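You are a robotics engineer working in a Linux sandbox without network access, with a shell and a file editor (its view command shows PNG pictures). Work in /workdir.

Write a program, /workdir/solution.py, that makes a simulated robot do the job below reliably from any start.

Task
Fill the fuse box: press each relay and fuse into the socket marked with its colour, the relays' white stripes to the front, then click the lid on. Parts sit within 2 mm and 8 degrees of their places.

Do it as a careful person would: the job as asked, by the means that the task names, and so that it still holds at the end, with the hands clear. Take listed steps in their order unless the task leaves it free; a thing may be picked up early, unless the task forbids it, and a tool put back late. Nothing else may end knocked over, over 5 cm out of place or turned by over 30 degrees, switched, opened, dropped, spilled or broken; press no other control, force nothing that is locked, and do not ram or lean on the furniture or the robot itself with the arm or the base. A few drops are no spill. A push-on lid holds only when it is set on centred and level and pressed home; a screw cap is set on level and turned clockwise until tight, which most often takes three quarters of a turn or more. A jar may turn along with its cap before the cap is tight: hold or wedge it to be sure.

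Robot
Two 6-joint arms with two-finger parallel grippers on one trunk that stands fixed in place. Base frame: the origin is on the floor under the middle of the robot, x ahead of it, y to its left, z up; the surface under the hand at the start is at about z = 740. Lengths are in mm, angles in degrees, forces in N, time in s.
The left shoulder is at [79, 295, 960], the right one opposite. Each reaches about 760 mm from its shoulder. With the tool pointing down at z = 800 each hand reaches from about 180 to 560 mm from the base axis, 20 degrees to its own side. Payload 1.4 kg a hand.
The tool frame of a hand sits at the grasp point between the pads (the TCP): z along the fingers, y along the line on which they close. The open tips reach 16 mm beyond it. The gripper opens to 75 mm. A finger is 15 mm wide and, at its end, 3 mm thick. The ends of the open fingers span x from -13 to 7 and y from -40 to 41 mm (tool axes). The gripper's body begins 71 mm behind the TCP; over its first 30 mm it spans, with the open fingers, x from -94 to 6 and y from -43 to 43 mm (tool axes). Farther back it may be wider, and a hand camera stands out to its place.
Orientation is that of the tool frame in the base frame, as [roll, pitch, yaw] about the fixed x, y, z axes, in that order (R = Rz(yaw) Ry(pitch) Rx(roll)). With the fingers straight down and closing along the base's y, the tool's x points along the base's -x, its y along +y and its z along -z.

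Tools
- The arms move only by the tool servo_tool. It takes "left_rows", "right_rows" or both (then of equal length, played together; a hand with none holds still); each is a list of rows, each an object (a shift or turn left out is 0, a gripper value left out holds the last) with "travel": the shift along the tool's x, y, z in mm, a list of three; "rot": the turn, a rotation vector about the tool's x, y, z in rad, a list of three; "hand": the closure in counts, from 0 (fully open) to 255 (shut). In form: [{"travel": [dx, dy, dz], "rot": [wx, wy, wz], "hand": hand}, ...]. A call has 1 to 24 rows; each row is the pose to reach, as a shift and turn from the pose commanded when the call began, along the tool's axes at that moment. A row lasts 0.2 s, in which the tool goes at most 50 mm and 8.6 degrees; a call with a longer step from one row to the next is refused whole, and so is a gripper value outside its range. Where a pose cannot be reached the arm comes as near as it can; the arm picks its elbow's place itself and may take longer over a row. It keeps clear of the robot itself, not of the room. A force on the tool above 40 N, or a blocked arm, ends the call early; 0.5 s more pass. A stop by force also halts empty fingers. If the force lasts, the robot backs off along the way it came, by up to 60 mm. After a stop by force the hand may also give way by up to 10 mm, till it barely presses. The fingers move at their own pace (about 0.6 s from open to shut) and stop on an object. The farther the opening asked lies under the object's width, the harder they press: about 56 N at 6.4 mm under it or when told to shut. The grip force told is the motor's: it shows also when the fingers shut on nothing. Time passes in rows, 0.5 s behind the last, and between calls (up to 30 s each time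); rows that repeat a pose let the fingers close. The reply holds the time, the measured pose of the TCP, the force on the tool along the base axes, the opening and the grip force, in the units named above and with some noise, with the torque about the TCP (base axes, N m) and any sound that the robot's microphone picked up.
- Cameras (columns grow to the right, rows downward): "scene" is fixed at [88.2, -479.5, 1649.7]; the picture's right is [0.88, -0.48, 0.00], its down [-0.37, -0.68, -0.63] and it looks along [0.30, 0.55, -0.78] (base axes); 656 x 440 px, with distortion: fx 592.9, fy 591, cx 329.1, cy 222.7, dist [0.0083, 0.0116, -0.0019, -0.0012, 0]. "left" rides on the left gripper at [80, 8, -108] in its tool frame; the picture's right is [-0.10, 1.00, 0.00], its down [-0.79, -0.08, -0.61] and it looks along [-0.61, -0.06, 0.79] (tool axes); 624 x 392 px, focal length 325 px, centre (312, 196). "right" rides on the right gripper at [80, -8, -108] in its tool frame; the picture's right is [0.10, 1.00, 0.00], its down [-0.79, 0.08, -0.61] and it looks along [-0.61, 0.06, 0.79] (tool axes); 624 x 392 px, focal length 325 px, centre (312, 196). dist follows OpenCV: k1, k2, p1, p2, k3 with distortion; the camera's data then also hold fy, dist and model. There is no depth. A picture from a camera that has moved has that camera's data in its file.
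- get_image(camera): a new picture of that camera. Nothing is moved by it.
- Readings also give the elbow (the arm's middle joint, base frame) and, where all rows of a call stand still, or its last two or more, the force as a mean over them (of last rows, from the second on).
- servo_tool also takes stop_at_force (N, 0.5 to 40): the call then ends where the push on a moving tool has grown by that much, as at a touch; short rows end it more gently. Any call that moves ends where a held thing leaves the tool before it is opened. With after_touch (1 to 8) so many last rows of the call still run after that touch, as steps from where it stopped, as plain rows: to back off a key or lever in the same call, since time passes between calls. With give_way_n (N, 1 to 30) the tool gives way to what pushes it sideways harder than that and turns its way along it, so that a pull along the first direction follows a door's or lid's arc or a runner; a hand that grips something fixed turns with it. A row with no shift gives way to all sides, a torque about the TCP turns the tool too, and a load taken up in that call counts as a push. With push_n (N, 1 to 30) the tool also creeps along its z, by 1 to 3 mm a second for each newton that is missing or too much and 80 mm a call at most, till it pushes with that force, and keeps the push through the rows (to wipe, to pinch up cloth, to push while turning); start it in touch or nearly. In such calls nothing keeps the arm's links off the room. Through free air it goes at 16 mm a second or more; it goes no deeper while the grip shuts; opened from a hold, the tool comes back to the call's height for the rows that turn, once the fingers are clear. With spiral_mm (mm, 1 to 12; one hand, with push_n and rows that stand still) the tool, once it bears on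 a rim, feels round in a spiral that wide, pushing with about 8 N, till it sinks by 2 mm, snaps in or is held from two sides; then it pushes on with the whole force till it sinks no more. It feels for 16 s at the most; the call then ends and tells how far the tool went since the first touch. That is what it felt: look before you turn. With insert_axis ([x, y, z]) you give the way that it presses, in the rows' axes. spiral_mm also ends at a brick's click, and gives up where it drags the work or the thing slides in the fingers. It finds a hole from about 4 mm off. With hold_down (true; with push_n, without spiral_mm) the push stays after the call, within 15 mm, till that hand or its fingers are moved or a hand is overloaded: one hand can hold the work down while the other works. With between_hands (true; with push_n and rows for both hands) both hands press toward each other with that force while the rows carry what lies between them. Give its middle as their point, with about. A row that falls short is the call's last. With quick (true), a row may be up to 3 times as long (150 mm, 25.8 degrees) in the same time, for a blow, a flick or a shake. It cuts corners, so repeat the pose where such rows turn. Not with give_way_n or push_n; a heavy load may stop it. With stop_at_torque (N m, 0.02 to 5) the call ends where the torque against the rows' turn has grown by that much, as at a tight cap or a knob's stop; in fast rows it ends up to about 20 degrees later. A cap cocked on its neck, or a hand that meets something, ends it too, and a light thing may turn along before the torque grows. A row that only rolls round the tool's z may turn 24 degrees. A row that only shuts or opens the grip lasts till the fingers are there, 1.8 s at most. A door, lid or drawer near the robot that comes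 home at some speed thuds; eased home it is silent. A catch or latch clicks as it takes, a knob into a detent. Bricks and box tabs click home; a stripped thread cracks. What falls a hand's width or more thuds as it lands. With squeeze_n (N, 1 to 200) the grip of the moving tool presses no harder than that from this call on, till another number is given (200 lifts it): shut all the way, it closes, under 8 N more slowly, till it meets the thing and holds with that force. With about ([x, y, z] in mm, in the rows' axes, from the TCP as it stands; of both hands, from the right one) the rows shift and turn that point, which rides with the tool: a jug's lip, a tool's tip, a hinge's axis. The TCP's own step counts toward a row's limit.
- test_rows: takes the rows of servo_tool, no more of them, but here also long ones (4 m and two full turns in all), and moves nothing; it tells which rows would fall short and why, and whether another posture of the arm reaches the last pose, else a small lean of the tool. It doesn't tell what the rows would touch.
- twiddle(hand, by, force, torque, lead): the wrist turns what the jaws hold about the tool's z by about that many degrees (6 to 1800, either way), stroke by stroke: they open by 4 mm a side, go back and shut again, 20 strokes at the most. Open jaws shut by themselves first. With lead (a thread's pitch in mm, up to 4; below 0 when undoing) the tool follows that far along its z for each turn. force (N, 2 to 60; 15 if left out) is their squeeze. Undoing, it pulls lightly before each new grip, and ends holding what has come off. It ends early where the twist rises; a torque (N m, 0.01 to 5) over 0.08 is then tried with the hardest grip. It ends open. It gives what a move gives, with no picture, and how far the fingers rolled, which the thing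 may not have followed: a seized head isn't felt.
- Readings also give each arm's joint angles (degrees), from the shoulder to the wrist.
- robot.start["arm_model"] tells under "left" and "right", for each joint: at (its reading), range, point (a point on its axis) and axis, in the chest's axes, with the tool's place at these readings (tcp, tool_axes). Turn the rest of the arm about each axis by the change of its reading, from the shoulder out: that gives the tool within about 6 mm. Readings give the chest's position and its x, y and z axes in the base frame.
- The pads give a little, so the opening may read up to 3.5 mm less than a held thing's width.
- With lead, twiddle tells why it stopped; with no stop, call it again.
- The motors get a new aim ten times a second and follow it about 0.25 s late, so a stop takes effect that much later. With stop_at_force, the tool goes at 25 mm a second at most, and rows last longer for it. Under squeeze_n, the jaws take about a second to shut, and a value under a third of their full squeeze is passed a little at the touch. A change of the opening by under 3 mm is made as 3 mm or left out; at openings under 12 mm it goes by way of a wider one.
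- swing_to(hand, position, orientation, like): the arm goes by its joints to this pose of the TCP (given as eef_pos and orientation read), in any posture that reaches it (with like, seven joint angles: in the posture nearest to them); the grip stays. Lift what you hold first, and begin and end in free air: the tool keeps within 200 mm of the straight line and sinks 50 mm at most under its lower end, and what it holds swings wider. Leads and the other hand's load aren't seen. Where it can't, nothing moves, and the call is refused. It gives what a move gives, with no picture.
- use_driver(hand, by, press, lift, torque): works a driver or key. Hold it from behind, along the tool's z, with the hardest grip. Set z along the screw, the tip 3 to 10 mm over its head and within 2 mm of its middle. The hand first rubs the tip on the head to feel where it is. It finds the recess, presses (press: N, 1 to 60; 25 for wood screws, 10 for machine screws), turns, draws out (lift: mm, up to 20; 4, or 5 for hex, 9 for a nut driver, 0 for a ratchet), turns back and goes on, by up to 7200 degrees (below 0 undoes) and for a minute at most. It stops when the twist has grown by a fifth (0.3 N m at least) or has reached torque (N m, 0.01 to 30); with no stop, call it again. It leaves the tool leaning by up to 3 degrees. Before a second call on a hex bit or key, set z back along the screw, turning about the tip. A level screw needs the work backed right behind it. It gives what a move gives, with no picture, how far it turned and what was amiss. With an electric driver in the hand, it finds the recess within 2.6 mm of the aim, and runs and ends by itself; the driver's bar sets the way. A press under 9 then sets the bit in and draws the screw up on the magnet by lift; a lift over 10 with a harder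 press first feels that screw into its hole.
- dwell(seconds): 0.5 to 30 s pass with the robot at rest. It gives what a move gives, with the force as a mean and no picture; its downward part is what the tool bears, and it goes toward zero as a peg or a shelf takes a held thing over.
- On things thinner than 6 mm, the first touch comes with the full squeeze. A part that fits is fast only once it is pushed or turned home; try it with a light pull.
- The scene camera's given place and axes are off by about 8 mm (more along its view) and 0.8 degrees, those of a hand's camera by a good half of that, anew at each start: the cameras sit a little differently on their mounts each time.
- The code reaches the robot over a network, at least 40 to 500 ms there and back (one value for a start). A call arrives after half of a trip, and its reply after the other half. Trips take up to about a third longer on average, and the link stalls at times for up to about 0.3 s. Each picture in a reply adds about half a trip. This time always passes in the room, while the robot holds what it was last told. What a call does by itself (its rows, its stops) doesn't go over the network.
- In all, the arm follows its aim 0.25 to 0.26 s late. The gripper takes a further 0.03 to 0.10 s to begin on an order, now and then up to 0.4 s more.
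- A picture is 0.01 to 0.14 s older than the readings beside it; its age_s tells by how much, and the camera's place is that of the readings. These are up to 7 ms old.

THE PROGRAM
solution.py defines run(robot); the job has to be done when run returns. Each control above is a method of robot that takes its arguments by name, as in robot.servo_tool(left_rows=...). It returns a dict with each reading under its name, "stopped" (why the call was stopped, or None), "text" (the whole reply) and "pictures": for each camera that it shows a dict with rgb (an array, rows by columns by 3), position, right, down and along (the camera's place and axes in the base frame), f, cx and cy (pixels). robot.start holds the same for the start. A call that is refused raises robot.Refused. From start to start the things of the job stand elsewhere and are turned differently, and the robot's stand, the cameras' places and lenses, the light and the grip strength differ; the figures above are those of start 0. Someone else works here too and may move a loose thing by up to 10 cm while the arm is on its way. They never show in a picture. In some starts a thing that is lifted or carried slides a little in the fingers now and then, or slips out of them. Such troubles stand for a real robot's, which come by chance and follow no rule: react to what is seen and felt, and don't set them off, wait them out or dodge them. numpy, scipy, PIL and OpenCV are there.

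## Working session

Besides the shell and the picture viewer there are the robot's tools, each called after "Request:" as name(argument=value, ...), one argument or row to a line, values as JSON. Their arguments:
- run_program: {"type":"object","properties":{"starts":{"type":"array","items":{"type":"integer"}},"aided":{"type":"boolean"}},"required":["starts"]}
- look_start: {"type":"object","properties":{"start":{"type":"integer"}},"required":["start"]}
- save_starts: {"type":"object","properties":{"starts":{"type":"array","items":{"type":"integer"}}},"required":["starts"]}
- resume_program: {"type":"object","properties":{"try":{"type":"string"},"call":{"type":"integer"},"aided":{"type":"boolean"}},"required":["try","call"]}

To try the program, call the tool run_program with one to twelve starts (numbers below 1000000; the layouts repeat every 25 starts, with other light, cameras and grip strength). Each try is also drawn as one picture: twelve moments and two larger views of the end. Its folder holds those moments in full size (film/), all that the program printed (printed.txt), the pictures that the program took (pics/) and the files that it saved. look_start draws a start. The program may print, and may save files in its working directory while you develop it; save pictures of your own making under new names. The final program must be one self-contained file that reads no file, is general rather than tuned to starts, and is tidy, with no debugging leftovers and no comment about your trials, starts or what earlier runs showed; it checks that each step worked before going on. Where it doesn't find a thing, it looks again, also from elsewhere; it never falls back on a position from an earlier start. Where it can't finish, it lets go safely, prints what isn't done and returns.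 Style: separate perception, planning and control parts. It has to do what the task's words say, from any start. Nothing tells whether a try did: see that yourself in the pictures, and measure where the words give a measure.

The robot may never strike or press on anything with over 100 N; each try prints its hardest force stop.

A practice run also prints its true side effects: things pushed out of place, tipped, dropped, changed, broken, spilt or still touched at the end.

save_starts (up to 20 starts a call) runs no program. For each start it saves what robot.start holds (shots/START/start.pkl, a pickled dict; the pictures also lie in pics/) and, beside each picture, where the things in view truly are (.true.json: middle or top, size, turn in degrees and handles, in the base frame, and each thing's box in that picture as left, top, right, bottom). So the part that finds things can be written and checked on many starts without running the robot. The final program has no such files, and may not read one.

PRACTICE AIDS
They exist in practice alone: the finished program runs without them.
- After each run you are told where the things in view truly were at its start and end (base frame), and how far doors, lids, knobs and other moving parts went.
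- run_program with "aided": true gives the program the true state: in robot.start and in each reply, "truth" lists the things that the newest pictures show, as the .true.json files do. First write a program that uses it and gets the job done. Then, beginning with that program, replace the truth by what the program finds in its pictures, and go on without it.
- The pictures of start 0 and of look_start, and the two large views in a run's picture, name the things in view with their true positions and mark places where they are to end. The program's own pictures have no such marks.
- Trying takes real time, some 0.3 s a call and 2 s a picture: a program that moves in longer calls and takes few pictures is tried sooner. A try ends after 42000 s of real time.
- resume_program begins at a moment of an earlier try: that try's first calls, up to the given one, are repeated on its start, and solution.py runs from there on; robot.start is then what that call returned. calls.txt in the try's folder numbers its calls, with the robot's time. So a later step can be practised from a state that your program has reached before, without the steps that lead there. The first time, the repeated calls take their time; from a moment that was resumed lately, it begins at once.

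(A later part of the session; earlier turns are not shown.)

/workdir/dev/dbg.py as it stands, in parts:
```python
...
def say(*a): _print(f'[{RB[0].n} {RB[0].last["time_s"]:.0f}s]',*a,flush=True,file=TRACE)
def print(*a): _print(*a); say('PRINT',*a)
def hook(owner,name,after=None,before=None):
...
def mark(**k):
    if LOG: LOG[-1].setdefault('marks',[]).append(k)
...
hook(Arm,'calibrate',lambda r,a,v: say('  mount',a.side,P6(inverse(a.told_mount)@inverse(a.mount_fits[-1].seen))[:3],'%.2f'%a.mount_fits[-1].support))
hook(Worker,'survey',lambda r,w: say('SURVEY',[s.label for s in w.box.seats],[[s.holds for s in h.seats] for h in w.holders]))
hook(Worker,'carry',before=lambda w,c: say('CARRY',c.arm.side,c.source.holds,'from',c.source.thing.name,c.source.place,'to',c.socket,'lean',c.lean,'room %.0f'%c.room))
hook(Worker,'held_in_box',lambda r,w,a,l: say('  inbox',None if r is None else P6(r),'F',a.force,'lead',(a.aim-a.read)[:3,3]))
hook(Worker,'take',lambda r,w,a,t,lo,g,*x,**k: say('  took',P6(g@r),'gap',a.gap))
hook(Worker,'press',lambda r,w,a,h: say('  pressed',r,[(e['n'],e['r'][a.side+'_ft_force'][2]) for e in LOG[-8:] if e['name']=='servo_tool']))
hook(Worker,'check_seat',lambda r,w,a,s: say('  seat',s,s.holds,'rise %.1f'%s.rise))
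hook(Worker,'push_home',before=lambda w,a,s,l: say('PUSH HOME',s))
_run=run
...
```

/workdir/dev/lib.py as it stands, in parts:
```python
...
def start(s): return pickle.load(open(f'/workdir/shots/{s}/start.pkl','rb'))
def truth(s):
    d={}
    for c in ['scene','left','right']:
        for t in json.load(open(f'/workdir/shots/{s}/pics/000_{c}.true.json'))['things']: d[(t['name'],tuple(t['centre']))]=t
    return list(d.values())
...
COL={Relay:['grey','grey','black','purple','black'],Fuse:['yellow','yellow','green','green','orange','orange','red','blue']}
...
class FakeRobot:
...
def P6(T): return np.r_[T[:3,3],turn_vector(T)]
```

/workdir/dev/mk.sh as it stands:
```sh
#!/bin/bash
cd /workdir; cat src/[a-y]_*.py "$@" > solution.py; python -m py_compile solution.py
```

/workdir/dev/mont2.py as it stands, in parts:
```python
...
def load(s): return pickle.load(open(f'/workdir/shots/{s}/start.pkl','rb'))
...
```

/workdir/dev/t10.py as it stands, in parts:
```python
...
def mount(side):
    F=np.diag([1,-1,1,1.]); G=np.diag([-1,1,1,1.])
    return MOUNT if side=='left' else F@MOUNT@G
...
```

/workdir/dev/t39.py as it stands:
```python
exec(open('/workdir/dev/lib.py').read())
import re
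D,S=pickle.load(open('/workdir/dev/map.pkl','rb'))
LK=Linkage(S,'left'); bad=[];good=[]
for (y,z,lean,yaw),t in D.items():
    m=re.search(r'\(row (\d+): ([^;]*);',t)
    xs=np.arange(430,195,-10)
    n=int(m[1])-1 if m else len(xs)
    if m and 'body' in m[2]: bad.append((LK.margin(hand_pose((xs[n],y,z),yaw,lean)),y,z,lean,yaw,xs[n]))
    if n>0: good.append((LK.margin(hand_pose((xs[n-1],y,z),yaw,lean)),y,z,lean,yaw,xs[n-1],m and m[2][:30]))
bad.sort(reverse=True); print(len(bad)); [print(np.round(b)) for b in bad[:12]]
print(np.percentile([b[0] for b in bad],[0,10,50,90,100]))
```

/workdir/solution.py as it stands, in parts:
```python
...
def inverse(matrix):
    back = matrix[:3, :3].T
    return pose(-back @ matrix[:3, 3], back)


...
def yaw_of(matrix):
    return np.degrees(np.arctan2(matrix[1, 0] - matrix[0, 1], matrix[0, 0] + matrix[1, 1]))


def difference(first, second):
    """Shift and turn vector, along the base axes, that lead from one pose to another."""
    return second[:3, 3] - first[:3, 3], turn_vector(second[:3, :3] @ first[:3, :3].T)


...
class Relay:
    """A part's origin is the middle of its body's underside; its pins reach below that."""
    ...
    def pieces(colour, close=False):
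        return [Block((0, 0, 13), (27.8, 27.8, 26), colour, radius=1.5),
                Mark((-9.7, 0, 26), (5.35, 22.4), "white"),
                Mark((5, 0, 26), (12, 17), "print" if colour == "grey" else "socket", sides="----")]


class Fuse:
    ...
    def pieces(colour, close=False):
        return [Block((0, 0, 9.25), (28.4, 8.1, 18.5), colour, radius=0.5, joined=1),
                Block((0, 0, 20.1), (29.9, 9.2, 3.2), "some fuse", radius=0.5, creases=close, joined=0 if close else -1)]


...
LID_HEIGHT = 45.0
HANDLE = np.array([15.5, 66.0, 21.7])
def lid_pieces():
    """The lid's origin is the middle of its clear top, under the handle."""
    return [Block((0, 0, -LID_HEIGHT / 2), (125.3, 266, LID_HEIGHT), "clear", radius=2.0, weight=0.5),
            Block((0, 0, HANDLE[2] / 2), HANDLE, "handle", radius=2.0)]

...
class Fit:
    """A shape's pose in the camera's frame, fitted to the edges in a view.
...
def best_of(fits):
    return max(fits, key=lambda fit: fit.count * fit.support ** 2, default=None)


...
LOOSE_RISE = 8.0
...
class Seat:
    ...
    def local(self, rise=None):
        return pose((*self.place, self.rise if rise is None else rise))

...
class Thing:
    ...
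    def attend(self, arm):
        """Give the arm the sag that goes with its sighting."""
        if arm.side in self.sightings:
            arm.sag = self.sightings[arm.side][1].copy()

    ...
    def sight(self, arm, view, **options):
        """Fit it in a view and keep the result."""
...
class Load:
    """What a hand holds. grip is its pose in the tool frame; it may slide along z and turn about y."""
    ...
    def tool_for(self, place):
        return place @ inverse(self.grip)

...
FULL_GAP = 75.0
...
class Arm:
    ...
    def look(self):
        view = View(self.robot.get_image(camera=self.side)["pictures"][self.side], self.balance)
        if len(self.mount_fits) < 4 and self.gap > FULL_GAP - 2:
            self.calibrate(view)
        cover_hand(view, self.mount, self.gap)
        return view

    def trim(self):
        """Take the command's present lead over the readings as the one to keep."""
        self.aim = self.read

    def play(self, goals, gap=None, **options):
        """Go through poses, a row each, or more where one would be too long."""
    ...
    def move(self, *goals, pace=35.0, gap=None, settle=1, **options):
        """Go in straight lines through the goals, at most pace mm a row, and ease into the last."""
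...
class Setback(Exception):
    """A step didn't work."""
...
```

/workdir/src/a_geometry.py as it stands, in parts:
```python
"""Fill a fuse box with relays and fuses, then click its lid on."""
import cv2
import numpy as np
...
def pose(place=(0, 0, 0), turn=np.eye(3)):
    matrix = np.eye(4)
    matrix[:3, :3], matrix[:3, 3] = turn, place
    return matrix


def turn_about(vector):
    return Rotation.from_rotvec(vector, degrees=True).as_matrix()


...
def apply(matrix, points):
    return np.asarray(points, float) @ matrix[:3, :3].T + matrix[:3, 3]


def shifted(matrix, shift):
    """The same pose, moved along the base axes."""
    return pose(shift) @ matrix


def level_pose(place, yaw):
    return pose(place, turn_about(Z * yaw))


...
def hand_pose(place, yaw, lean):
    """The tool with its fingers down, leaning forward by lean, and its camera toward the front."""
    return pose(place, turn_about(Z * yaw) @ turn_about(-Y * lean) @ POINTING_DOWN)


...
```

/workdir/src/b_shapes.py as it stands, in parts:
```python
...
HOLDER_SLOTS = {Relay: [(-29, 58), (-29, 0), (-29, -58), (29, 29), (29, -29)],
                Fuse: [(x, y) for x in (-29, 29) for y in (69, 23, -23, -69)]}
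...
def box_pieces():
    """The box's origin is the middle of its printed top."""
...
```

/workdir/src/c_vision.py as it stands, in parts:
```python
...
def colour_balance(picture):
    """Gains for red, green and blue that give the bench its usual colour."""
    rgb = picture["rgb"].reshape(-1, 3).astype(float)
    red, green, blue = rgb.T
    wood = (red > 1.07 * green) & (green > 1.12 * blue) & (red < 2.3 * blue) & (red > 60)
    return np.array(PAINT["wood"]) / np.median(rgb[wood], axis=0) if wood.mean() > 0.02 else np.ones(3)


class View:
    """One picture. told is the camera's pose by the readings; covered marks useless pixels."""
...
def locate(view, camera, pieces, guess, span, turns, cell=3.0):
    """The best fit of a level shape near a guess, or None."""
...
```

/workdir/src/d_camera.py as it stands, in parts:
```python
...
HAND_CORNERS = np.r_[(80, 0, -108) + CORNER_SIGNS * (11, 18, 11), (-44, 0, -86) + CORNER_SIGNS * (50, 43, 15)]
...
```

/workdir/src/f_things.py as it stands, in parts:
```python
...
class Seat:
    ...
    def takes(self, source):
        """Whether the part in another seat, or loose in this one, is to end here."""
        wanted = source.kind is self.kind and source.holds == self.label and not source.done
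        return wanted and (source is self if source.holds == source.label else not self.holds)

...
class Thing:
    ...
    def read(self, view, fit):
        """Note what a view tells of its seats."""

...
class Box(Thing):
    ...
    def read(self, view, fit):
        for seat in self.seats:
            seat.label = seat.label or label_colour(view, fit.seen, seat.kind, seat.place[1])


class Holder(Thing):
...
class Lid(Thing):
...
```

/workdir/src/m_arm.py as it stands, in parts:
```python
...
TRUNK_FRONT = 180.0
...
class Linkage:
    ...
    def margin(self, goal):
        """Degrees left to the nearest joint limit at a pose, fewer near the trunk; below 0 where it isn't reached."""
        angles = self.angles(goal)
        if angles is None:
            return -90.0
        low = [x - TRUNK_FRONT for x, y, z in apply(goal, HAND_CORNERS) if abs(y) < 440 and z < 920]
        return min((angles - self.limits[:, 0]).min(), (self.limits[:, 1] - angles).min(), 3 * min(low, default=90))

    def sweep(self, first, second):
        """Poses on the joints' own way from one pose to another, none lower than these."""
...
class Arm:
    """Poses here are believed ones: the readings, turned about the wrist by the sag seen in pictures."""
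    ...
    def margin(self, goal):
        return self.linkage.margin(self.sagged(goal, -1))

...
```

```bash
cd /workdir && python3 - <<'E'
p='/workdir/src/m_arm.py'
s=open(p).read()
s=s.replace('''        low = [x - TRUNK_FRONT for x, y, z in apply(goal, HAND_CORNERS) if abs(y) < 440 and z < 920]
        return min((angles - self.limits[:, 0]).min(), (self.limits[:, 1] - angles).min(), 3 * min(low, default=90))
''','''        ahead = min((x - TRUNK_FRONT for x, y, _ in apply(goal, HAND_CORNERS) if abs(y) < 440), default=90)
        return min((angles - self.limits[:, 0]).min(), (self.limits[:, 1] - angles).min(), 3 * ahead)
''')
open(p,'w').write(s)
E
python3 dev/t39.py
cat > src/k_plan.py <<'E'
# ======================================================================================
# Planning: grasps, views and the order of the parts
# ======================================================================================

TRAVEL_Z = 860.0
LEANS = (20, 24, 28, 32, 36, 16, 12, 8)
ROOM, LEAST_ROOM = 36.0, 8.0


def at_height(tool, z):
    return shifted(tool, Z * (z - tool[2, 3]))


def grasp_of(kind, lean):
    """The tool in a part's frame: the fingertips end a little above its underside."""
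    return hand_pose((0, 0, 22.5 if kind is Relay else 21.5), 0, lean)


def lid_grasp(lean):
    """The tool in the lid's frame: the fingertips are on the ends of the handle."""
    return hand_pose((-5, 0, 19.5), 0, lean)


def room_at(arm, tools, height=TRAVEL_Z):
    """The least joint margin at these poses and on the way up from them."""
    return min(arm.margin(each) for tool in tools for each in (tool, at_height(tool, height)))


def choose_lean(arm, places, grasp, leans=LEANS, height=TRAVEL_Z):
    """The first lean that has room at all the places, else the one with the most room; and that room."""
    options = []
    for lean in leans:
        room = room_at(arm, [place @ grasp(lean) for place in places], height)
        if room >= ROOM:
            return lean, room
        options.append((room, lean))
    return max(options)[::-1]


def viewpoint(arm, target, distance=300.0):
    """A pose from which a point shows clear of the fingers; None where the arm reaches none."""
    out = target - arm.linkage.points[0]
    ahead = arm.mount[:3, 3] + distance * turn_about(-Y * 21) @ Z
    for lean in (0, 10, 20, 30, 38):
        for share in (0, 0.5, 1):
            turn = hand_pose((0, 0, 0), share * np.degrees(np.arctan2(out[1], out[0])), lean)
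            tool = shifted(turn, target - apply(turn, ahead))
            if tool[2, 3] >= TRAVEL_Z and arm.margin(tool) > 12:
                return tool
    return None


def search_targets(arm, near):
    """Points to look at for a thing: where it is expected, around there, then all the bench on that arm's side."""
    side = 1 if arm.side == "left" else -1
    bench = [np.array([x, side * y, near[2]]) for x in (380, 560) for y in (0, 200, 400)]
    around = [near + shift for shift in (0 * X, 70 * side * Y, -50 * X, -70 * side * Y, 50 * X)]
    return around[:2] + sorted(around[2:] + bench, key=lambda point: np.linalg.norm(point - near))


class Carry:
    """One arm takes a part from a seat to a socket."""

    def __init__(self, arm, source, socket):
        self.arm, self.source, self.socket = arm, source, socket
        self.lean, self.room = choose_lean(arm, [source.pose(arm), socket.pose(arm, 0)],
                                           lambda lean: grasp_of(source.kind, lean))

    @property
    def ease(self):
        return min(self.room, ROOM) - 0.3 * abs(self.lean - LEANS[0])


def best_carry(arms, source, socket):
    return max((Carry(arm, source, socket) for arm in arms), key=lambda carry: carry.ease)


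def plan_part(arms, box, source, socket):
    """The first carry toward a socket: straight there, or to a free socket from which either arm goes on."""
    direct = best_carry(arms, source, socket)
    if direct.room >= ROOM - 6 or (source.thing is box and direct.room > LEAST_ROOM):
        return direct
    stops = [seat for seat in box.seats if seat.kind is socket.kind and not seat.holds and seat is not socket]
    routes = [[direct]] + [[best_carry(arms, source, stop), best_carry(arms, stop, socket)] for stop in stops]
    route = max(routes, key=lambda carries: min(carry.ease for carry in carries) - 3 * len(carries))
    return route[0] if min(carry.room for carry in route) > LEAST_ROOM else None


def plan_next(arms, box, holders):
    """The next carry, or None. Parts that rest in the box come first; sockets far from their holder are filled first."""
    sides = {holder.kind: holder.latest[1, 3] for holder in holders}
    sockets = sorted(box.seats, key=lambda seat: -abs(seat.pose(arms[0])[1, 3] - sides[seat.kind]))
    for thing in (box, *holders):
        for socket in sockets:
            carries = filter(None, (plan_part(arms, box, source, socket) for source in thing.seats if socket.takes(source)))
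            carry = min(carries, key=lambda carry: carry.room, default=None)
            if carry:
                return carry
    return None


def missing_parts(box, holders):
    """The kind and colour of each part that a socket asks for and no seat holds."""
    wanted = Counter((seat.kind, seat.label) for seat in box.seats)
    return list(wanted - Counter((seat.kind, seat.holds) for thing in (box, *holders) for seat in thing.seats))


E
sed -i 's/^import cv2$/from collections import Counter\n\nimport cv2/' src/a_geometry.py
cat > dev/t40.py <<'E'
# plan whole jobs offline from true poses
exec(open('/workdir/dev/lib.py').read())
def world(s):
    S=start(s); arms=[Arm(FakeRobot(S),side) for side in ('left','right')]
    box=Box(); hs=[Holder(Relay),Holder(Fuse)]; lid=Lid()
    P=pickle.load(open('/workdir/dev/layouts.pkl','rb'))[s%25]
    box.latest=P['box']; lid.latest=P['lid']
    for seat,l in zip(box.seats,'grey black purple black grey orange yellow blue green red yellow orange green'.split()): seat.label=l
    for h in hs:
        h.latest=P[h.name]
        for seat,c in zip(h.seats,P[h.name+' holds']): seat.holds=c
    return arms,box,hs,lid
E
grep -ln "read_slots\|make_holder" dev/*.py; sed -n 1,40p dev/t33.py
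```

```text
213
[  6. 440. 860. -36.  90. 200.]
[ -9. 440. 860. -36. -90. 220.]
[ -9. 440. 785. -36. -90. 220.]
[ -9. 440. 757. -36. -90. 220.]
[ -9. 360. 860. -36. -90. 220.]
[ -9. 360. 785.   0. -90. 220.]
[ -9. 360. 785. -36.  90. 220.]
[ -9. 360. 785. -36. -90. 220.]
[ -9. 360. 757.   0. -90. 220.]
[ -9. 360. 757. -36.  90. 220.]
[ -9. 360. 757. -36. -90. 220.]
[ -9. 290. 860. -36.  90. 220.]
[-340.7  -145.68  -54.91   -9.      6.  ]
dev/t19.py
dev/t21.py
dev/t30.py
dev/t33.py
exec(open('/workdir/dev/lib.py').read())
from collections import defaultdict
D=defaultdict(list)
for s,n,d,hs,k in pickle.load(open('/tmp/holders.pkl','rb')):
    if k!='relay': continue
    v=View.__new__(View); v.__dict__=d; kind=Relay
    g=np.stack(np.meshgrid(np.linspace(-48,48,17),np.linspace(-76,76,25),[0.]),-1).reshape(-1,3); eye=inverse(hs)[:3,3]
    for p in make_holder(Relay).pieces()[1:]:
        if isinstance(p,Block): g=g[~p.hides(eye,g,1.0)]
    px=v.pixels(apply(hs,g)); px=px[v.usable(px)]; ref=np.percentile(brightness(v.colours(px[None])[0]),65)
    for (x,y),c in zip(HOLDER_SLOTS[kind],COL[kind]):
        seen=hs@pose((x,y,0))
        top=patch(v,seen,(0,0,26),(24,24,0)); blank=patch(v,seen,(-4.2,0,26),(2,22,0))
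        if top is None: continue
        b=brightness(top)
        for q in (5,10,20): D[c,q].append((np.percentile(b,q)/ref,s,n))
        if blank is not None: D[c,99].append((np.median(brightness(blank))/ref,s,n))
for k in sorted(D):
    if k[0]=='purple': continue
    a=sorted(D[k]); print(k,len(a),[(round(float(x),2),s,n) for x,s,n in (a[-8:] if k[0]=='black' else a[:8])],np.median([x[0] for x in a]))
```

```bash
cd /workdir && cat > dev/t41.py <<'E'
exec(open('/workdir/dev/lib.py').read())
out={}
for s in range(25):
    T=truth(s); P={}; S=start(s)
    for kind in (Relay,Fuse):
        parts=[t for t in T if t['name'].endswith(' '+kind.name) and t['centre'][2]>760]
        yaw=parts[0]['yaw']+90; R=turn_about(Z*yaw); best=None
        for (x,y),c in zip(HOLDER_SLOTS[kind],COL[kind]):
            if c!=parts[0]['name'].split()[0]: continue
            H=level_pose(np.array([*parts[0]['centre'][:2],760])-R@(x,y,0),yaw)
            sl=apply(H,[(a,b,0) for a,b in HOLDER_SLOTS[kind]])
            e=sum(min(np.linalg.norm(p[:2]-t['centre'][:2]) for p,cc in zip(sl,COL[kind]) if cc==t['name'].split()[0]) for t in parts)
            if best is None or e<best[0]: best=(e,H)
        P[kind.name+' holder']=best[1]; P[kind.name+' holder holds']=list(COL[kind])
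        assert best[0]<20,(s,best[0])
    l=[t for t in T if 'lid' in t['name']][0]; P['lid']=level_pose((*l['centre'][:2],785),(l['yaw']+180)%180-90)
    pic=S['pictures']['scene']; v=View(pic,colour_balance(pic))
    f=locate(v,v.told,box_pieces(),pose((520,40,776)),160,[-4,0,4])
    b=v.told@f.seen; 
    # correct by the fuses seen
    P['box']=pose((520.5,b[1,3],776)); print(s,P6(b),'%.2f'%f.support)
    out[s]=P
pickle.dump(out,open('/workdir/dev/layouts.pkl','wb'))
E
python3 dev/t41.py
cat > dev/t42.py <<'E'
exec(open('/workdir/dev/t40.py').read())
for s in range(25):
    arms,box,hs,lid=world(s); n=0; rooms=[]; t=time.time(); txt=''
    while n<40:
        c=plan_next(arms,box,hs)
        if not c: break
        col=c.source.holds; c.source.holds=None; c.socket.holds=col; c.socket.fast=col==c.socket.label; n+=1; rooms.append(c.room)
        txt+=' %s%d/%d'%(c.arm.side[0],c.lean,c.room)
    print(s,'y %.0f'%box.latest[1,3],n,'done',sum(x.done for x in box.seats),'min room %.0f'%min(rooms),'%.1fs'%(time.time()-t),txt)
E
python3 dev/t42.py
```

```text
0 [515.48 137.59 778.22   1.72   1.14   0.67] 0.98
1 [549.66  24.25 764.15  -1.01  -0.47  -0.52] 0.95
2 [507.26  79.37 767.89   1.41   1.84   0.84] 0.99
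3 [545.08  60.46 772.66   0.67   0.39  -0.37] 0.89
4 [517.17  85.35 759.85  -0.2    2.76  -0.47] 0.98
5 [532.96  44.88 773.95   1.11   0.96   0.38] 0.92
6 [539.25  34.38 772.53   1.33   0.43  -0.16] 0.94
7 [507.55  37.41 749.26   1.15   1.72   0.25] 0.97
8 [530.26 -40.22 774.22   0.77   1.17   0.07] 0.98
9 [523.31   3.85 770.89  -2.06   1.91  -0.19] 0.99
10 [526.57  23.33 776.22   0.84  -0.31   0.13] 0.99
11 [535.3   32.84 762.21   1.01   0.41   0.41] 0.97
12 [524.76  13.93 763.62   0.88   2.97   0.33] 0.99
13 [514.69  30.29 769.22   1.29   2.77   0.22] 0.98
14 [562.88 -23.86 766.59   1.81   0.69   1.45] 0.89
15 [533.19  30.31 763.64   1.33   1.52  -0.11] 0.98
16 [529.03  23.68 761.88   0.94   1.29   0.15] 0.97
17 [521.21  23.72 757.51  -0.32   1.09  -0.45] 0.99
18 [525.97  29.3  761.78   1.07   2.35   0.25] 0.97
19 [513.25 101.45 768.43   1.64   1.16   1.77] 0.97
20 [522.69   0.14 800.79  -2.83  -0.23  -1.88] 0.95
21 [521.76 -38.94 774.36  -1.27   1.11  -0.63] 0.97
22 [506.34  -7.28 780.43   0.99   0.74   0.86] 0.93
23 [531.79 -53.39 773.36   0.8   -0.03   0.63] 0.99
24 [523.93  20.84 765.64   0.19   0.35  -0.03] 0.97
0 y 138 18 done 13 min room 36 13.0s  l28/41 l24/40 l20/38 l20/42 l20/44 r28/39 l20/36 r28/39 l20/36 r28/39 l20/36 r28/39 r32/39 l20/40 r32/39 l20/40 r36/36 r32/39
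1 y 24 16 done 13 min room 37 9.6s  l28/38 r36/44 l36/43 l28/38 l24/38 l20/36 r24/36 l24/39 r24/36 l24/39 r32/37 r28/37 r24/36 r24/42 r24/44 r20/42
2 y 79 14 done 13 min room 33 7.0s  l32/33 l20/32 l28/40 l24/39 l20/38 r24/37 l32/39 l24/37 r28/38 l20/36 r36/34 r32/39 r28/38 r24/40
3 y 60 18 done 13 min room 30 12.7s  l16/29 l20/31 l36/35 l28/32 l24/36 l24/43 r28/42 l24/40 r16/30 l32/43 r28/42 l24/40 r24/34 l24/40 r32/40 r24/35 r24/40 r20/38
4 y 85 16 done 13 min room 24 11.9s  l12/24 l20/27 l32/37 l20/32 l28/35 l24/36 l28/34 l8/28 r24/36 l24/39 r24/36 l24/39 r32/37 r28/37 r24/36 r24/41
5 y 45 16 done 13 min room 16 8.9s  l24/28 r36/31 l32/35 l28/39 l24/41 l20/37 l36/30 l36/33 r20/35 l28/39 r8/15 r20/28 l24/38 r28/32 r24/38 r20/36
6 y 34 17 done 13 min room 27 8.1s  l28/31 r36/39 l32/32 l28/41 l24/40 l20/37 l36/33 r20/36 l28/36 r20/37 l28/36 r12/27 r16/30 l28/36 r28/34 l24/36 r20/37
7 y 37 16 done 13 min room 37 11.0s  l32/38 r32/45 l32/38 l28/41 l24/40 l20/38 r24/39 l24/36 r24/39 r28/41 l24/42 r36/41 r32/42 r28/41 r20/37 r20/41
8 y -40 15 done 13 min room 27 7.2s  l28/26 r32/39 l28/35 l36/35 r28/42 l36/33 l24/34 r32/38 r28/38 r24/37 r24/42 r20/39 r20/43 r20/46 r20/48
9 y 4 15 done 13 min room 23 6.4s  l20/23 r36/22 r32/41 l32/35 l28/44 l24/37 r28/42 l24/41 r36/43 r32/43 r28/42 r28/45 r20/37 r24/37 r20/39
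10 y 23 17 done 13 min room 13 10.4s  l24/26 r36/45 l36/32 l28/30 l24/37 l12/13 r24/36 l24/39 r20/33 r16/36 l36/41 r32/30 r16/33 r16/31 r28/37 r24/36 r20/39
11 y 33 16 done 13 min room 30 10.6s  l28/30 r36/40 l32/33 l28/40 l24/40 l20/37 r28/42 l24/41 r28/42 l24/41 r36/43 r32/36 r28/42 r24/40 r20/38 r20/41
12 y 14 15 done 13 min room 30 8.6s  l28/30 r32/37 l36/38 l28/36 l24/37 l24/41 r24/38 l24/37 r36/30 r32/40 r28/39 r24/38 r20/36 r20/40 r20/43
13 y 30 16 done 13 min room 34 10.0s  l28/40 r36/41 l36/40 l28/40 l24/39 l20/37 r28/42 l24/40 r24/34 l24/40 r36/44 r28/35 r28/42 r24/36 r20/38 r20/42
14 y -24 13 done 13 min room 37 3.9s  r36/37 r28/37 l36/44 l28/39 l24/39 r36/41 r32/42 r28/41 r24/39 r20/37 r20/41 r20/43 r20/47
15 y 30 16 done 13 min room 37 9.6s  l28/40 r36/41 l36/38 l28/40 l24/39 l20/37 r28/42 l24/40 r28/42 l24/40 r36/44 r32/42 r28/42 r24/41 r20/38 r20/42
16 y 24 17 done 13 min room 37 10.8s  l28/37 r36/44 l20/36 l36/43 l28/38 l24/38 l20/36 r24/36 l24/39 r24/36 l24/39 r32/37 r28/37 r28/41 r24/42 r28/45 r24/43
17 y 24 17 done 13 min room 35 10.8s  l28/34 r36/44 l20/36 l36/43 l28/38 l24/38 l20/36 r24/36 l24/39 r24/36 l24/39 r32/37 r28/37 r24/36 r24/42 r24/43 r20/38
18 y 29 16 done 13 min room 31 9.7s  l28/30 r36/41 l36/46 l28/40 l24/39 l20/37 r28/36 l20/38 r28/36 l20/38 r36/44 r28/36 r28/43 r24/41 r20/38 r20/42
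19 y 101 15 done 13 min room 36 8.2s  l32/40 l28/42 l24/42 l20/39 l20/42 l32/36 l36/36 r24/39 l24/37 r24/39 r28/36 l24/42 r36/40 r32/35 r28/40
20 y 0 16 done 13 min room 37 8.6s  l32/36 r32/42 l32/42 r32/42 l32/42 l28/43 l24/42 r28/42 l24/41 r36/44 r32/43 r28/42 r24/40 r20/38 r24/41 r20/45
21 y -39 15 done 13 min room 35 6.0s  l32/36 r32/39 r32/36 l36/36 l32/45 l24/36 r32/36 r20/34 l28/41 r24/36 r24/42 r20/39 r20/42 r20/46 r20/48
22 y -7 14 done 13 min room 30 4.3s  l32/33 r32/44 r24/36 l32/40 l28/42 l24/41 r36/30 r32/37 r28/37 r24/36 r24/42 r20/39 r20/42 r20/45
23 y -53 15 done 13 min room 30 7.3s  l32/42 r32/43 r36/30 l32/42 r32/43 l32/42 l28/43 r32/34 r24/33 r24/39 r20/37 r20/41 r16/36 r20/47 r20/49
24 y 21 15 done 13 min room 33 7.6s  l28/38 r36/46 l36/42 l28/38 l24/38 l20/36 r24/37 l24/39 r36/32 r32/38 r28/38 r24/37 r24/42 r20/39 r20/43
```

```bash
cd /workdir && cat > src/p_skills.py <<'E'
# ======================================================================================
# Control: the steps of the job
# ======================================================================================

ENTRY_TILT, ENTRY_DRAW = 11.0, 7.0
ENTRY_OFFSETS = [(2, 0), (2, 0), (3.5, 0), (0.5, 0), (2, 1), (2, -1), (3.5, 0), (2, 2), (2, -2), (5, 0), (-1, 0), (2, 0)]
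LID_HOME = pose((-1, 0, 35.8))
LID_LEANS = (26, 30, 34, 38, 42, 46)


class Worker:
    def __init__(self, robot):
        self.arms = [Arm(robot, "left"), Arm(robot, "right")]
        self.box, self.holders, self.lid = Box(), [Holder(Relay), Holder(Fuse)], Lid()

    # Moving and looking

    def travel(self, arm, goal, gap=None, height=TRAVEL_Z):
        """Rise, cross over everything and come down to the goal, with the other hand out of the way."""
        for other in self.arms:
            if other is not arm and abs(other.goal[1, 3] - goal[1, 3]) < 330:
                self.park(other)
        shift, turn = difference(arm.goal, goal)
        up, over = (at_height(tool, max(tool[2, 3], height)) for tool in (arm.goal, goal))
        if np.linalg.norm(turn) > 50:
            way = [up, *arm.linkage.sweep(up, over), over]
        else:
            way = [up, over] if np.linalg.norm(shift[:2]) > 12 or np.linalg.norm(turn) > 15 else []
        if not arm.move(*way, goal, gap=gap) and np.linalg.norm((arm.tool - goal)[:3, 3]) > 15:
            raise Setback(f"the {arm.side} hand was stopped on its way")

    def park(self, arm):
        rest = hand_pose((330, 360 if arm.side == "left" else -360, 930), 0, 10)
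        up = at_height(arm.goal, max(arm.goal[2, 3], TRAVEL_Z))
        arm.move(up, *arm.linkage.sweep(up, rest), rest)

    def find(self, thing, arms=None, whole=True):
        """Look for a thing from one place after another, till it is found and, if wanted, read in whole."""
        for arm in arms or sorted(self.arms, key=lambda arm: (arm.side == "left") == (thing.latest[1, 3] < 0)):
            found, targets = False, search_targets(arm, thing.pose(arm)[:3, 3])
            while targets:
                target = targets.pop(0)
                tool = viewpoint(arm, target)
                if tool is None:
                    continue
                self.travel(arm, tool, gap=None if arm.load else FULL_GAP)
                view = arm.look()
                fit = thing.sight(arm, view, span=160 + np.linalg.norm(target - thing.pose(arm)[:3, 3]))
                if fit:
                    thing.read(view, fit)
                    if thing.known or not whole:
                        return
                    if not found:
                        found, targets = True, search_targets(arm, thing.pose(arm)[:3, 3])
        raise Setback(f"the {thing.name} wasn't found")

    def survey(self):
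        """Find and read whatever isn't known yet, or no longer."""
        for arm in self.arms:
            if arm.side not in self.box.sightings:
                self.find(self.box, [arm], whole=False)
        for thing in (self.box, *self.holders):
            if not thing.known:
                self.find(thing)

    # Taking hold and letting go

    def take(self, arm, thing, local, grasp, width):
        """Close in on something that sits in a thing, looking twice on the way, and grip it.

        Gives its pose in the tool frame, or None where the fingers missed it.
        """
        thing.attend(arm)
        for height in (60, 26):
            before = thing.pose(arm) @ local @ grasp
            self.travel(arm, shifted(before, Z * height), gap=min(width + 16, FULL_GAP))
            if not thing.sight(arm, arm.look()):
                self.find(thing, [arm], whole=False)
                raise Setback(f"the {thing.name} wasn't where it had been")
            arm.trim()
            if np.linalg.norm((thing.pose(arm) @ local @ grasp - before)[:3, 3]) > height / 2.5:
                raise Setback(f"the {thing.name} has moved")
        goal = thing.pose(arm) @ local @ grasp
        if arm.move(goal, pace=12) and arm.tool[2, 3] - goal[2, 3] < 6:
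            arm.grip(0)
            if abs(arm.gap - width + 1) < 3:
                return inverse(arm.tool) @ thing.pose(arm) @ local
        self.let_go(arm, width)
        return None

    def let_go(self, arm, width):
        arm.load = None
        arm.grip(min(width + 15, FULL_GAP))
        arm.move(shifted(arm.goal, Z * 45), pace=14)

    def set_down(self, arm, place, height=TRAVEL_Z):
        """Lower the load till it bears on the bench at a place, and let go."""
        tool = arm.load.tool_for(place)
        self.travel(arm, shifted(tool, Z * 20), height=height)
        arm.move(shifted(tool, -Z * 4), pace=5)
        self.let_go(arm, arm.load.width)

    # Working at the box

    def line_up(self, arm):
        """See the load and the box in one picture, so that the next move sets one right to the other."""
        if not self.box.sight(arm, arm.look(), span=40):
            raise Setback("the fuse box doesn't show")
        arm.trim()

    def held_in_box(self, arm):
        """The load's pose in the box's frame, while it bears on the box."""
        fit = self.box.fit(arm, arm.look(), span=0)
        return inverse(fit.seen) @ inverse(arm.mount) @ arm.load.grip if fit else None

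    def press(self, arm, travel):
        """Push straight down, harder and harder, on something that is travel short of home, till it clicks."""
        home = shifted(arm.goal, Z * (arm.tool[2, 3] - arm.goal[2, 3] - travel))
        for depth in range(12, 48, 5):
            if arm.clicked or not arm.move(shifted(home, -Z * depth), pace=4, settle=0) or arm.force[2] > 33:
                break
        arm.move(home, pace=8, settle=0)
        return arm.clicked

    # Relays and fuses

    def try_entry(self, arm, socket, offset, lead):
        """Set the front pins down behind their holes, then draw them in while the part comes upright.

        lead is how far the command runs ahead of the part during the draw. Gives the part's pose in the socket.
        """
        toe = pose((-0.4 * socket.kind.length, 0, -socket.kind.pins))

        def tool(depth, drawn, slant):
            shift = toe[:3, 3] * X + (*(offset + drawn * lead), -depth)
            return arm.load.tool_for(socket.pose(arm, 0) @ pose(shift, turn_about(-Y * slant * ENTRY_TILT)) @ inverse(toe))

        arm.move(tool(-20, 0, 1), tool(-8, 0, 1), pace=8)
        self.line_up(arm)
        arm.clicked = False
        shares = (0.2, 0.4, 0.6, 0.8, 1, 1)
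        arm.play([tool(depth, 0, 1) for depth in (-6, -4, -2, 0, 1, 1.5)] + [tool(2, share, 1) for share in shares]
                 + [tool(2.5 + 2.5 * share, 1 - 0.55 * share ** 2, 1 - 1.125 * share) for share in shares]
                 + [tool(6, 0.35, 0)] * 2)
        place = self.held_in_box(arm)
        return place if place is None else inverse(socket.local(0)) @ place

    def insert(self, arm, socket, home):
        """Get the held part's pins into a socket; if it is to go home, press it till it clicks, else draw it out again."""
        self.box.attend(arm)
        self.travel(arm, arm.load.tool_for(socket.pose(arm, socket.kind.pins + 26)))
        self.line_up(arm)
        # The arm is softest across its own plane, so a straight draw needs a sideways lead.
        heading = yaw_of(arm.heading(arm.tool))
        first = lead = -ENTRY_DRAW * np.array([1, np.tan(np.radians(heading - 12 * np.sign(heading)))])
        for offset in ENTRY_OFFSETS:
            place = self.try_entry(arm, socket, np.array(offset), lead)
            off, rise = (np.zeros(2), socket.kind.pins) if place is None else (place[:2, 3], place[2, 3])
            pressing = home and arm.load.clearance > 1
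            if rise < 9.8 or (pressing and rise < 10.7 and np.linalg.norm(off) < 1.3):
                socket.rise, socket.fast = rise, pressing and self.press(arm, rise)
                if socket.fast or not pressing:
                    return
            else:
                lead = np.clip(lead - 0.6 * off, first - 3, first + 3)
            arm.move(at_height(arm.goal, arm.load.tool_for(socket.pose(arm, socket.kind.pins + 6))[2, 3]), pace=5, settle=0)
        raise Setback(f"the {arm.load.name} doesn't go into the {socket}")

    def check_seat(self, arm, socket):
        """Measure how far the part in a socket stands above home; it is fast if it clicked and is down."""
        view = arm.look()
        fit = self.box.sight(arm, view, span=40, without=socket)
        part = fit and best_of(Fit(view, socket.kind.pieces(socket.holds), fit.seen @ socket.local(rise),
                                   (0.6, 0.6, 2, 1.5, 1.5, 1.5), reaches=(5, 3, 2)) for rise in (0, 4, LOOSE_RISE))
        if part and part.support > 0.55:
            socket.rise = max((inverse(fit.seen) @ part.seen)[2, 3], 0)
            socket.fast &= socket.rise < 4
        if socket.fast:
            socket.rise = 0.0

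    def seat(self, arm, socket, colour, home):
        self.insert(arm, socket, home)
        socket.holds = colour
        self.let_go(arm, arm.load.width)
        self.check_seat(arm, socket)

    def carry(self, carry):
        arm, source, socket = carry.arm, carry.source, carry.socket
        kind, colour = source.kind, source.holds
        grip = self.take(arm, source.thing, source.local(), grasp_of(kind, carry.lean), kind.width)
        source.holds, source.rise, source.fast = None, 0.0, False
        if grip is None:
            raise Setback(f"the fingers missed the {colour} {kind.name}")
        arm.load = Load(f"{colour} {kind.name}", kind.pieces(colour, close=True), kind.width, grip)
        arm.move(shifted(arm.goal, Z * 22), pace=9, settle=0)
        self.seat(arm, socket, colour, home=colour == socket.label)

    # The lid

    def close_lid(self):
        self.find(self.lid)
        height = self.box.latest[2, 3] + Relay.height + LID_HEIGHT + 35
        options = [(*choose_lean(arm, [self.lid.pose(arm), self.box.pose(arm) @ LID_HOME], lid_grasp, LID_LEANS, height), arm)
                   for arm in self.arms]
        lean, _, arm = max(options, key=lambda option: option[1])
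        grip = self.take(arm, self.lid, np.eye(4), lid_grasp(lean), HANDLE[1])
        if grip is None:
            raise Setback("the fingers missed the lid's handle")
        arm.load = Load("lid", lid_pieces(), HANDLE[1], grip)

        def tool(above):
            return arm.load.tool_for(shifted(self.box.pose(arm) @ LID_HOME, Z * above))

        rim = LID_HEIGHT - LID_HOME[2, 3]
        arm.move(shifted(arm.goal, Z * 20), pace=9, settle=0)
        self.box.attend(arm)
        self.travel(arm, tool(rim + 36), height=height)
        self.line_up(arm)
        for _ in range(4):
            arm.move(tool(rim + 8), pace=10)
            self.line_up(arm)
            arm.clicked = False
            arm.move(tool(0), pace=3)
            place = self.held_in_box(arm)
            centred = place is not None and np.abs((place - LID_HOME)[:3, 3]).max() < 5
            if (arm.clicked or centred) and self.press(arm, 1.5):
                self.lid.fast = True
                return self.let_go(arm, HANDLE[1])
        raise Setback("the lid doesn't click on")

    # The whole job

    def step(self):
        """Do the next thing that the job needs."""
        self.survey()
        carry = plan_next(self.arms, self.box, self.holders)
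        if carry:
            self.carry(carry)
        elif all(seat.done for seat in self.box.seats):
            self.close_lid()
        else:
            raise Setback("no part can be brought to the open sockets")


E
cat > src/y_run.py <<'E'
MOST_SETBACKS = 20


def run(robot):
    worker, setbacks = Worker(robot), 0
    while not worker.lid.fast and setbacks < MOST_SETBACKS:
        try:
            worker.step()
        except (Setback, robot.Refused) as setback:
            print("Setback:", setback)
            setbacks += 1
    for arm in worker.arms:
        worker.park(arm)
E
python3 - <<'E'
p='/workdir/dev/dbg.py'
s=open(p).read()
s=s.replace("hook(Worker,'survey',lambda r,w: say('SURVEY',[s.label for s in w.box.seats],[[s.holds for s in h.seats] for h in w.holders]))",
"hook(Worker,'find',lambda r,w,t,*a,**k: say('FOUND',t.name,[s.label or s.holds for s in t.seats]))")
s=s.replace("lambda r,w,a,l: say('  inbox'","lambda r,w,a: say('  inbox'")
s=s.replace("say('  took',P6(g@r),'gap',a.gap)","say('  took',None if r is None else P6(g@r),'gap',a.gap)")
s=s.replace("hook(Worker,'push_home',before=lambda w,a,s,l: say('PUSH HOME',s))","hook(Worker,'try_entry',lambda r,w,a,s,o,l: say('ENTRY',s.kind.name,a.side,o,l,None if r is None else P6(r)))")
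s=s.replace("'rise %.1f'%s.rise))","'rise %.1f'%s.rise,s.fast))")
open(p,'w').write(s)
E
cat > dev/z_drop.py <<'E'

# experiment: drop parts on purpose and photograph them
import random
def _true(name_part):
    return [t for t in RB[0].truth if name_part in t['name']]
def _run(robot):
    w=Worker(robot); w.survey(); rng=random.Random(int(robot.start['left_eef_pos'][0]*10)); n=0
    for h in w.holders:
        arm=w.arms[h.kind is Fuse]
        for seat in h.seats[:5] if h.kind is Relay else h.seats[1::2]+h.seats[:1]:
            if not seat.holds: continue
            try:
                kind,colour=seat.kind,seat.holds
                lean,room=choose_lean(arm,[seat.pose(arm)],lambda l:grasp_of(kind,l))
                grip=w.take(arm,h,seat.local(),grasp_of(kind,lean),kind.width)
                seat.holds=None
                if grip is None: continue
                sg=1 if kind is Relay else -1
                for _ in range(50):
                    p=np.array([rng.uniform(340,600),w.box.latest[1,3]+sg*rng.uniform(-30,260),860]); goal=hand_pose(p,rng.uniform(-30,30),24)
                    if arm.margin(goal)>20: break
                w.travel(arm,goal)
                arm.play([shifted(goal,np.array([rng.uniform(-20,20),rng.uniform(-20,20),0])*k/4) for k in range(1,5)],gap=75)
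                say('DROP',colour,kind.name,p)
                target=np.array([p[0],p[1],750.])
                for d in (300,190,190):
                    tool=viewpoint(arm,target+np.array([rng.uniform(-25,25),rng.uniform(-25,25),0])*(d==190)*(n%2),d); n+=1
                    if tool is None: say('no viewpoint',d,target); continue
                    w.travel(arm,tool); v=arm.look()
                    mark(what='stray',camera=arm.camera,mount=arm.mount,gap=arm.gap,balance=arm.balance,d=d,name=f'{colour} {kind.name}',side=arm.side,
                         things=[(t.name,t.pose(arm),[(s.holds,s.rise) for s in t.seats]) for t in (w.box,*w.holders)])
                    c=[t for t in _true(f'{colour} {kind.name}') if t['tilt']>20 or t['centre'][2]<763 or t['centre'][2]>770]
                    if c:
                        t=min(c,key=lambda t:np.linalg.norm(np.array(t['centre'])-target)); target=np.array(t['centre']); say('  true',t)
            except Setback as e: print(e)
E
dev/mk.sh dev/dbg.py; python3 -c "import ast;ast.parse(open('/workdir/solution.py').read())"; cat dev/dig.py
```

```text
import sys,re,glob
for d in sorted(sum((glob.glob(f'/workdir/runs/{a}*') for a in sys.argv[1:]),[])):
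    print('=====',d); n=0; tries=[]; k=0
    for l in open(d+'/trace.txt'):
        l=l.rstrip(); body=re.sub(r'^\[\d+ \d+s\] *','',l)
        nums=lambda: [float(x) for x in re.findall(r'-?\d+\.?\d*',body)]
        show=False
        if body.startswith('CARRY'):
            if k: tries.append(k)
            k=0; last=l
        elif body.startswith('inbox'): k+=1
        elif body.startswith('held'):
            v=nums(); show=abs(v[2])>2.5 or abs(v[4])>4 or abs(v[0])>3.5 or v[6]<0.6
        elif body.startswith('see'): show='NONE' in body or float(body.split('sup ')[1][:4])<0.7
        elif body.startswith('seat'): 
            r=float(body.split()[-1]); show= r!=0 and not (6<r<10.5 and body.split('(')[1].split(')')[0]!=body.split()[-3])
        elif body.startswith('pressed'): show='True' not in body
        elif body.startswith('REPLY'): show=body!="REPLY ['heard: snap']"
        elif body.startswith('took'): v=nums(); show=max(map(abs,v[:3]))>2.6
        elif body.startswith('mount'): show=False
        else: show=True
        if show: print(l[:260])
    print('entries',tries+[k])
```

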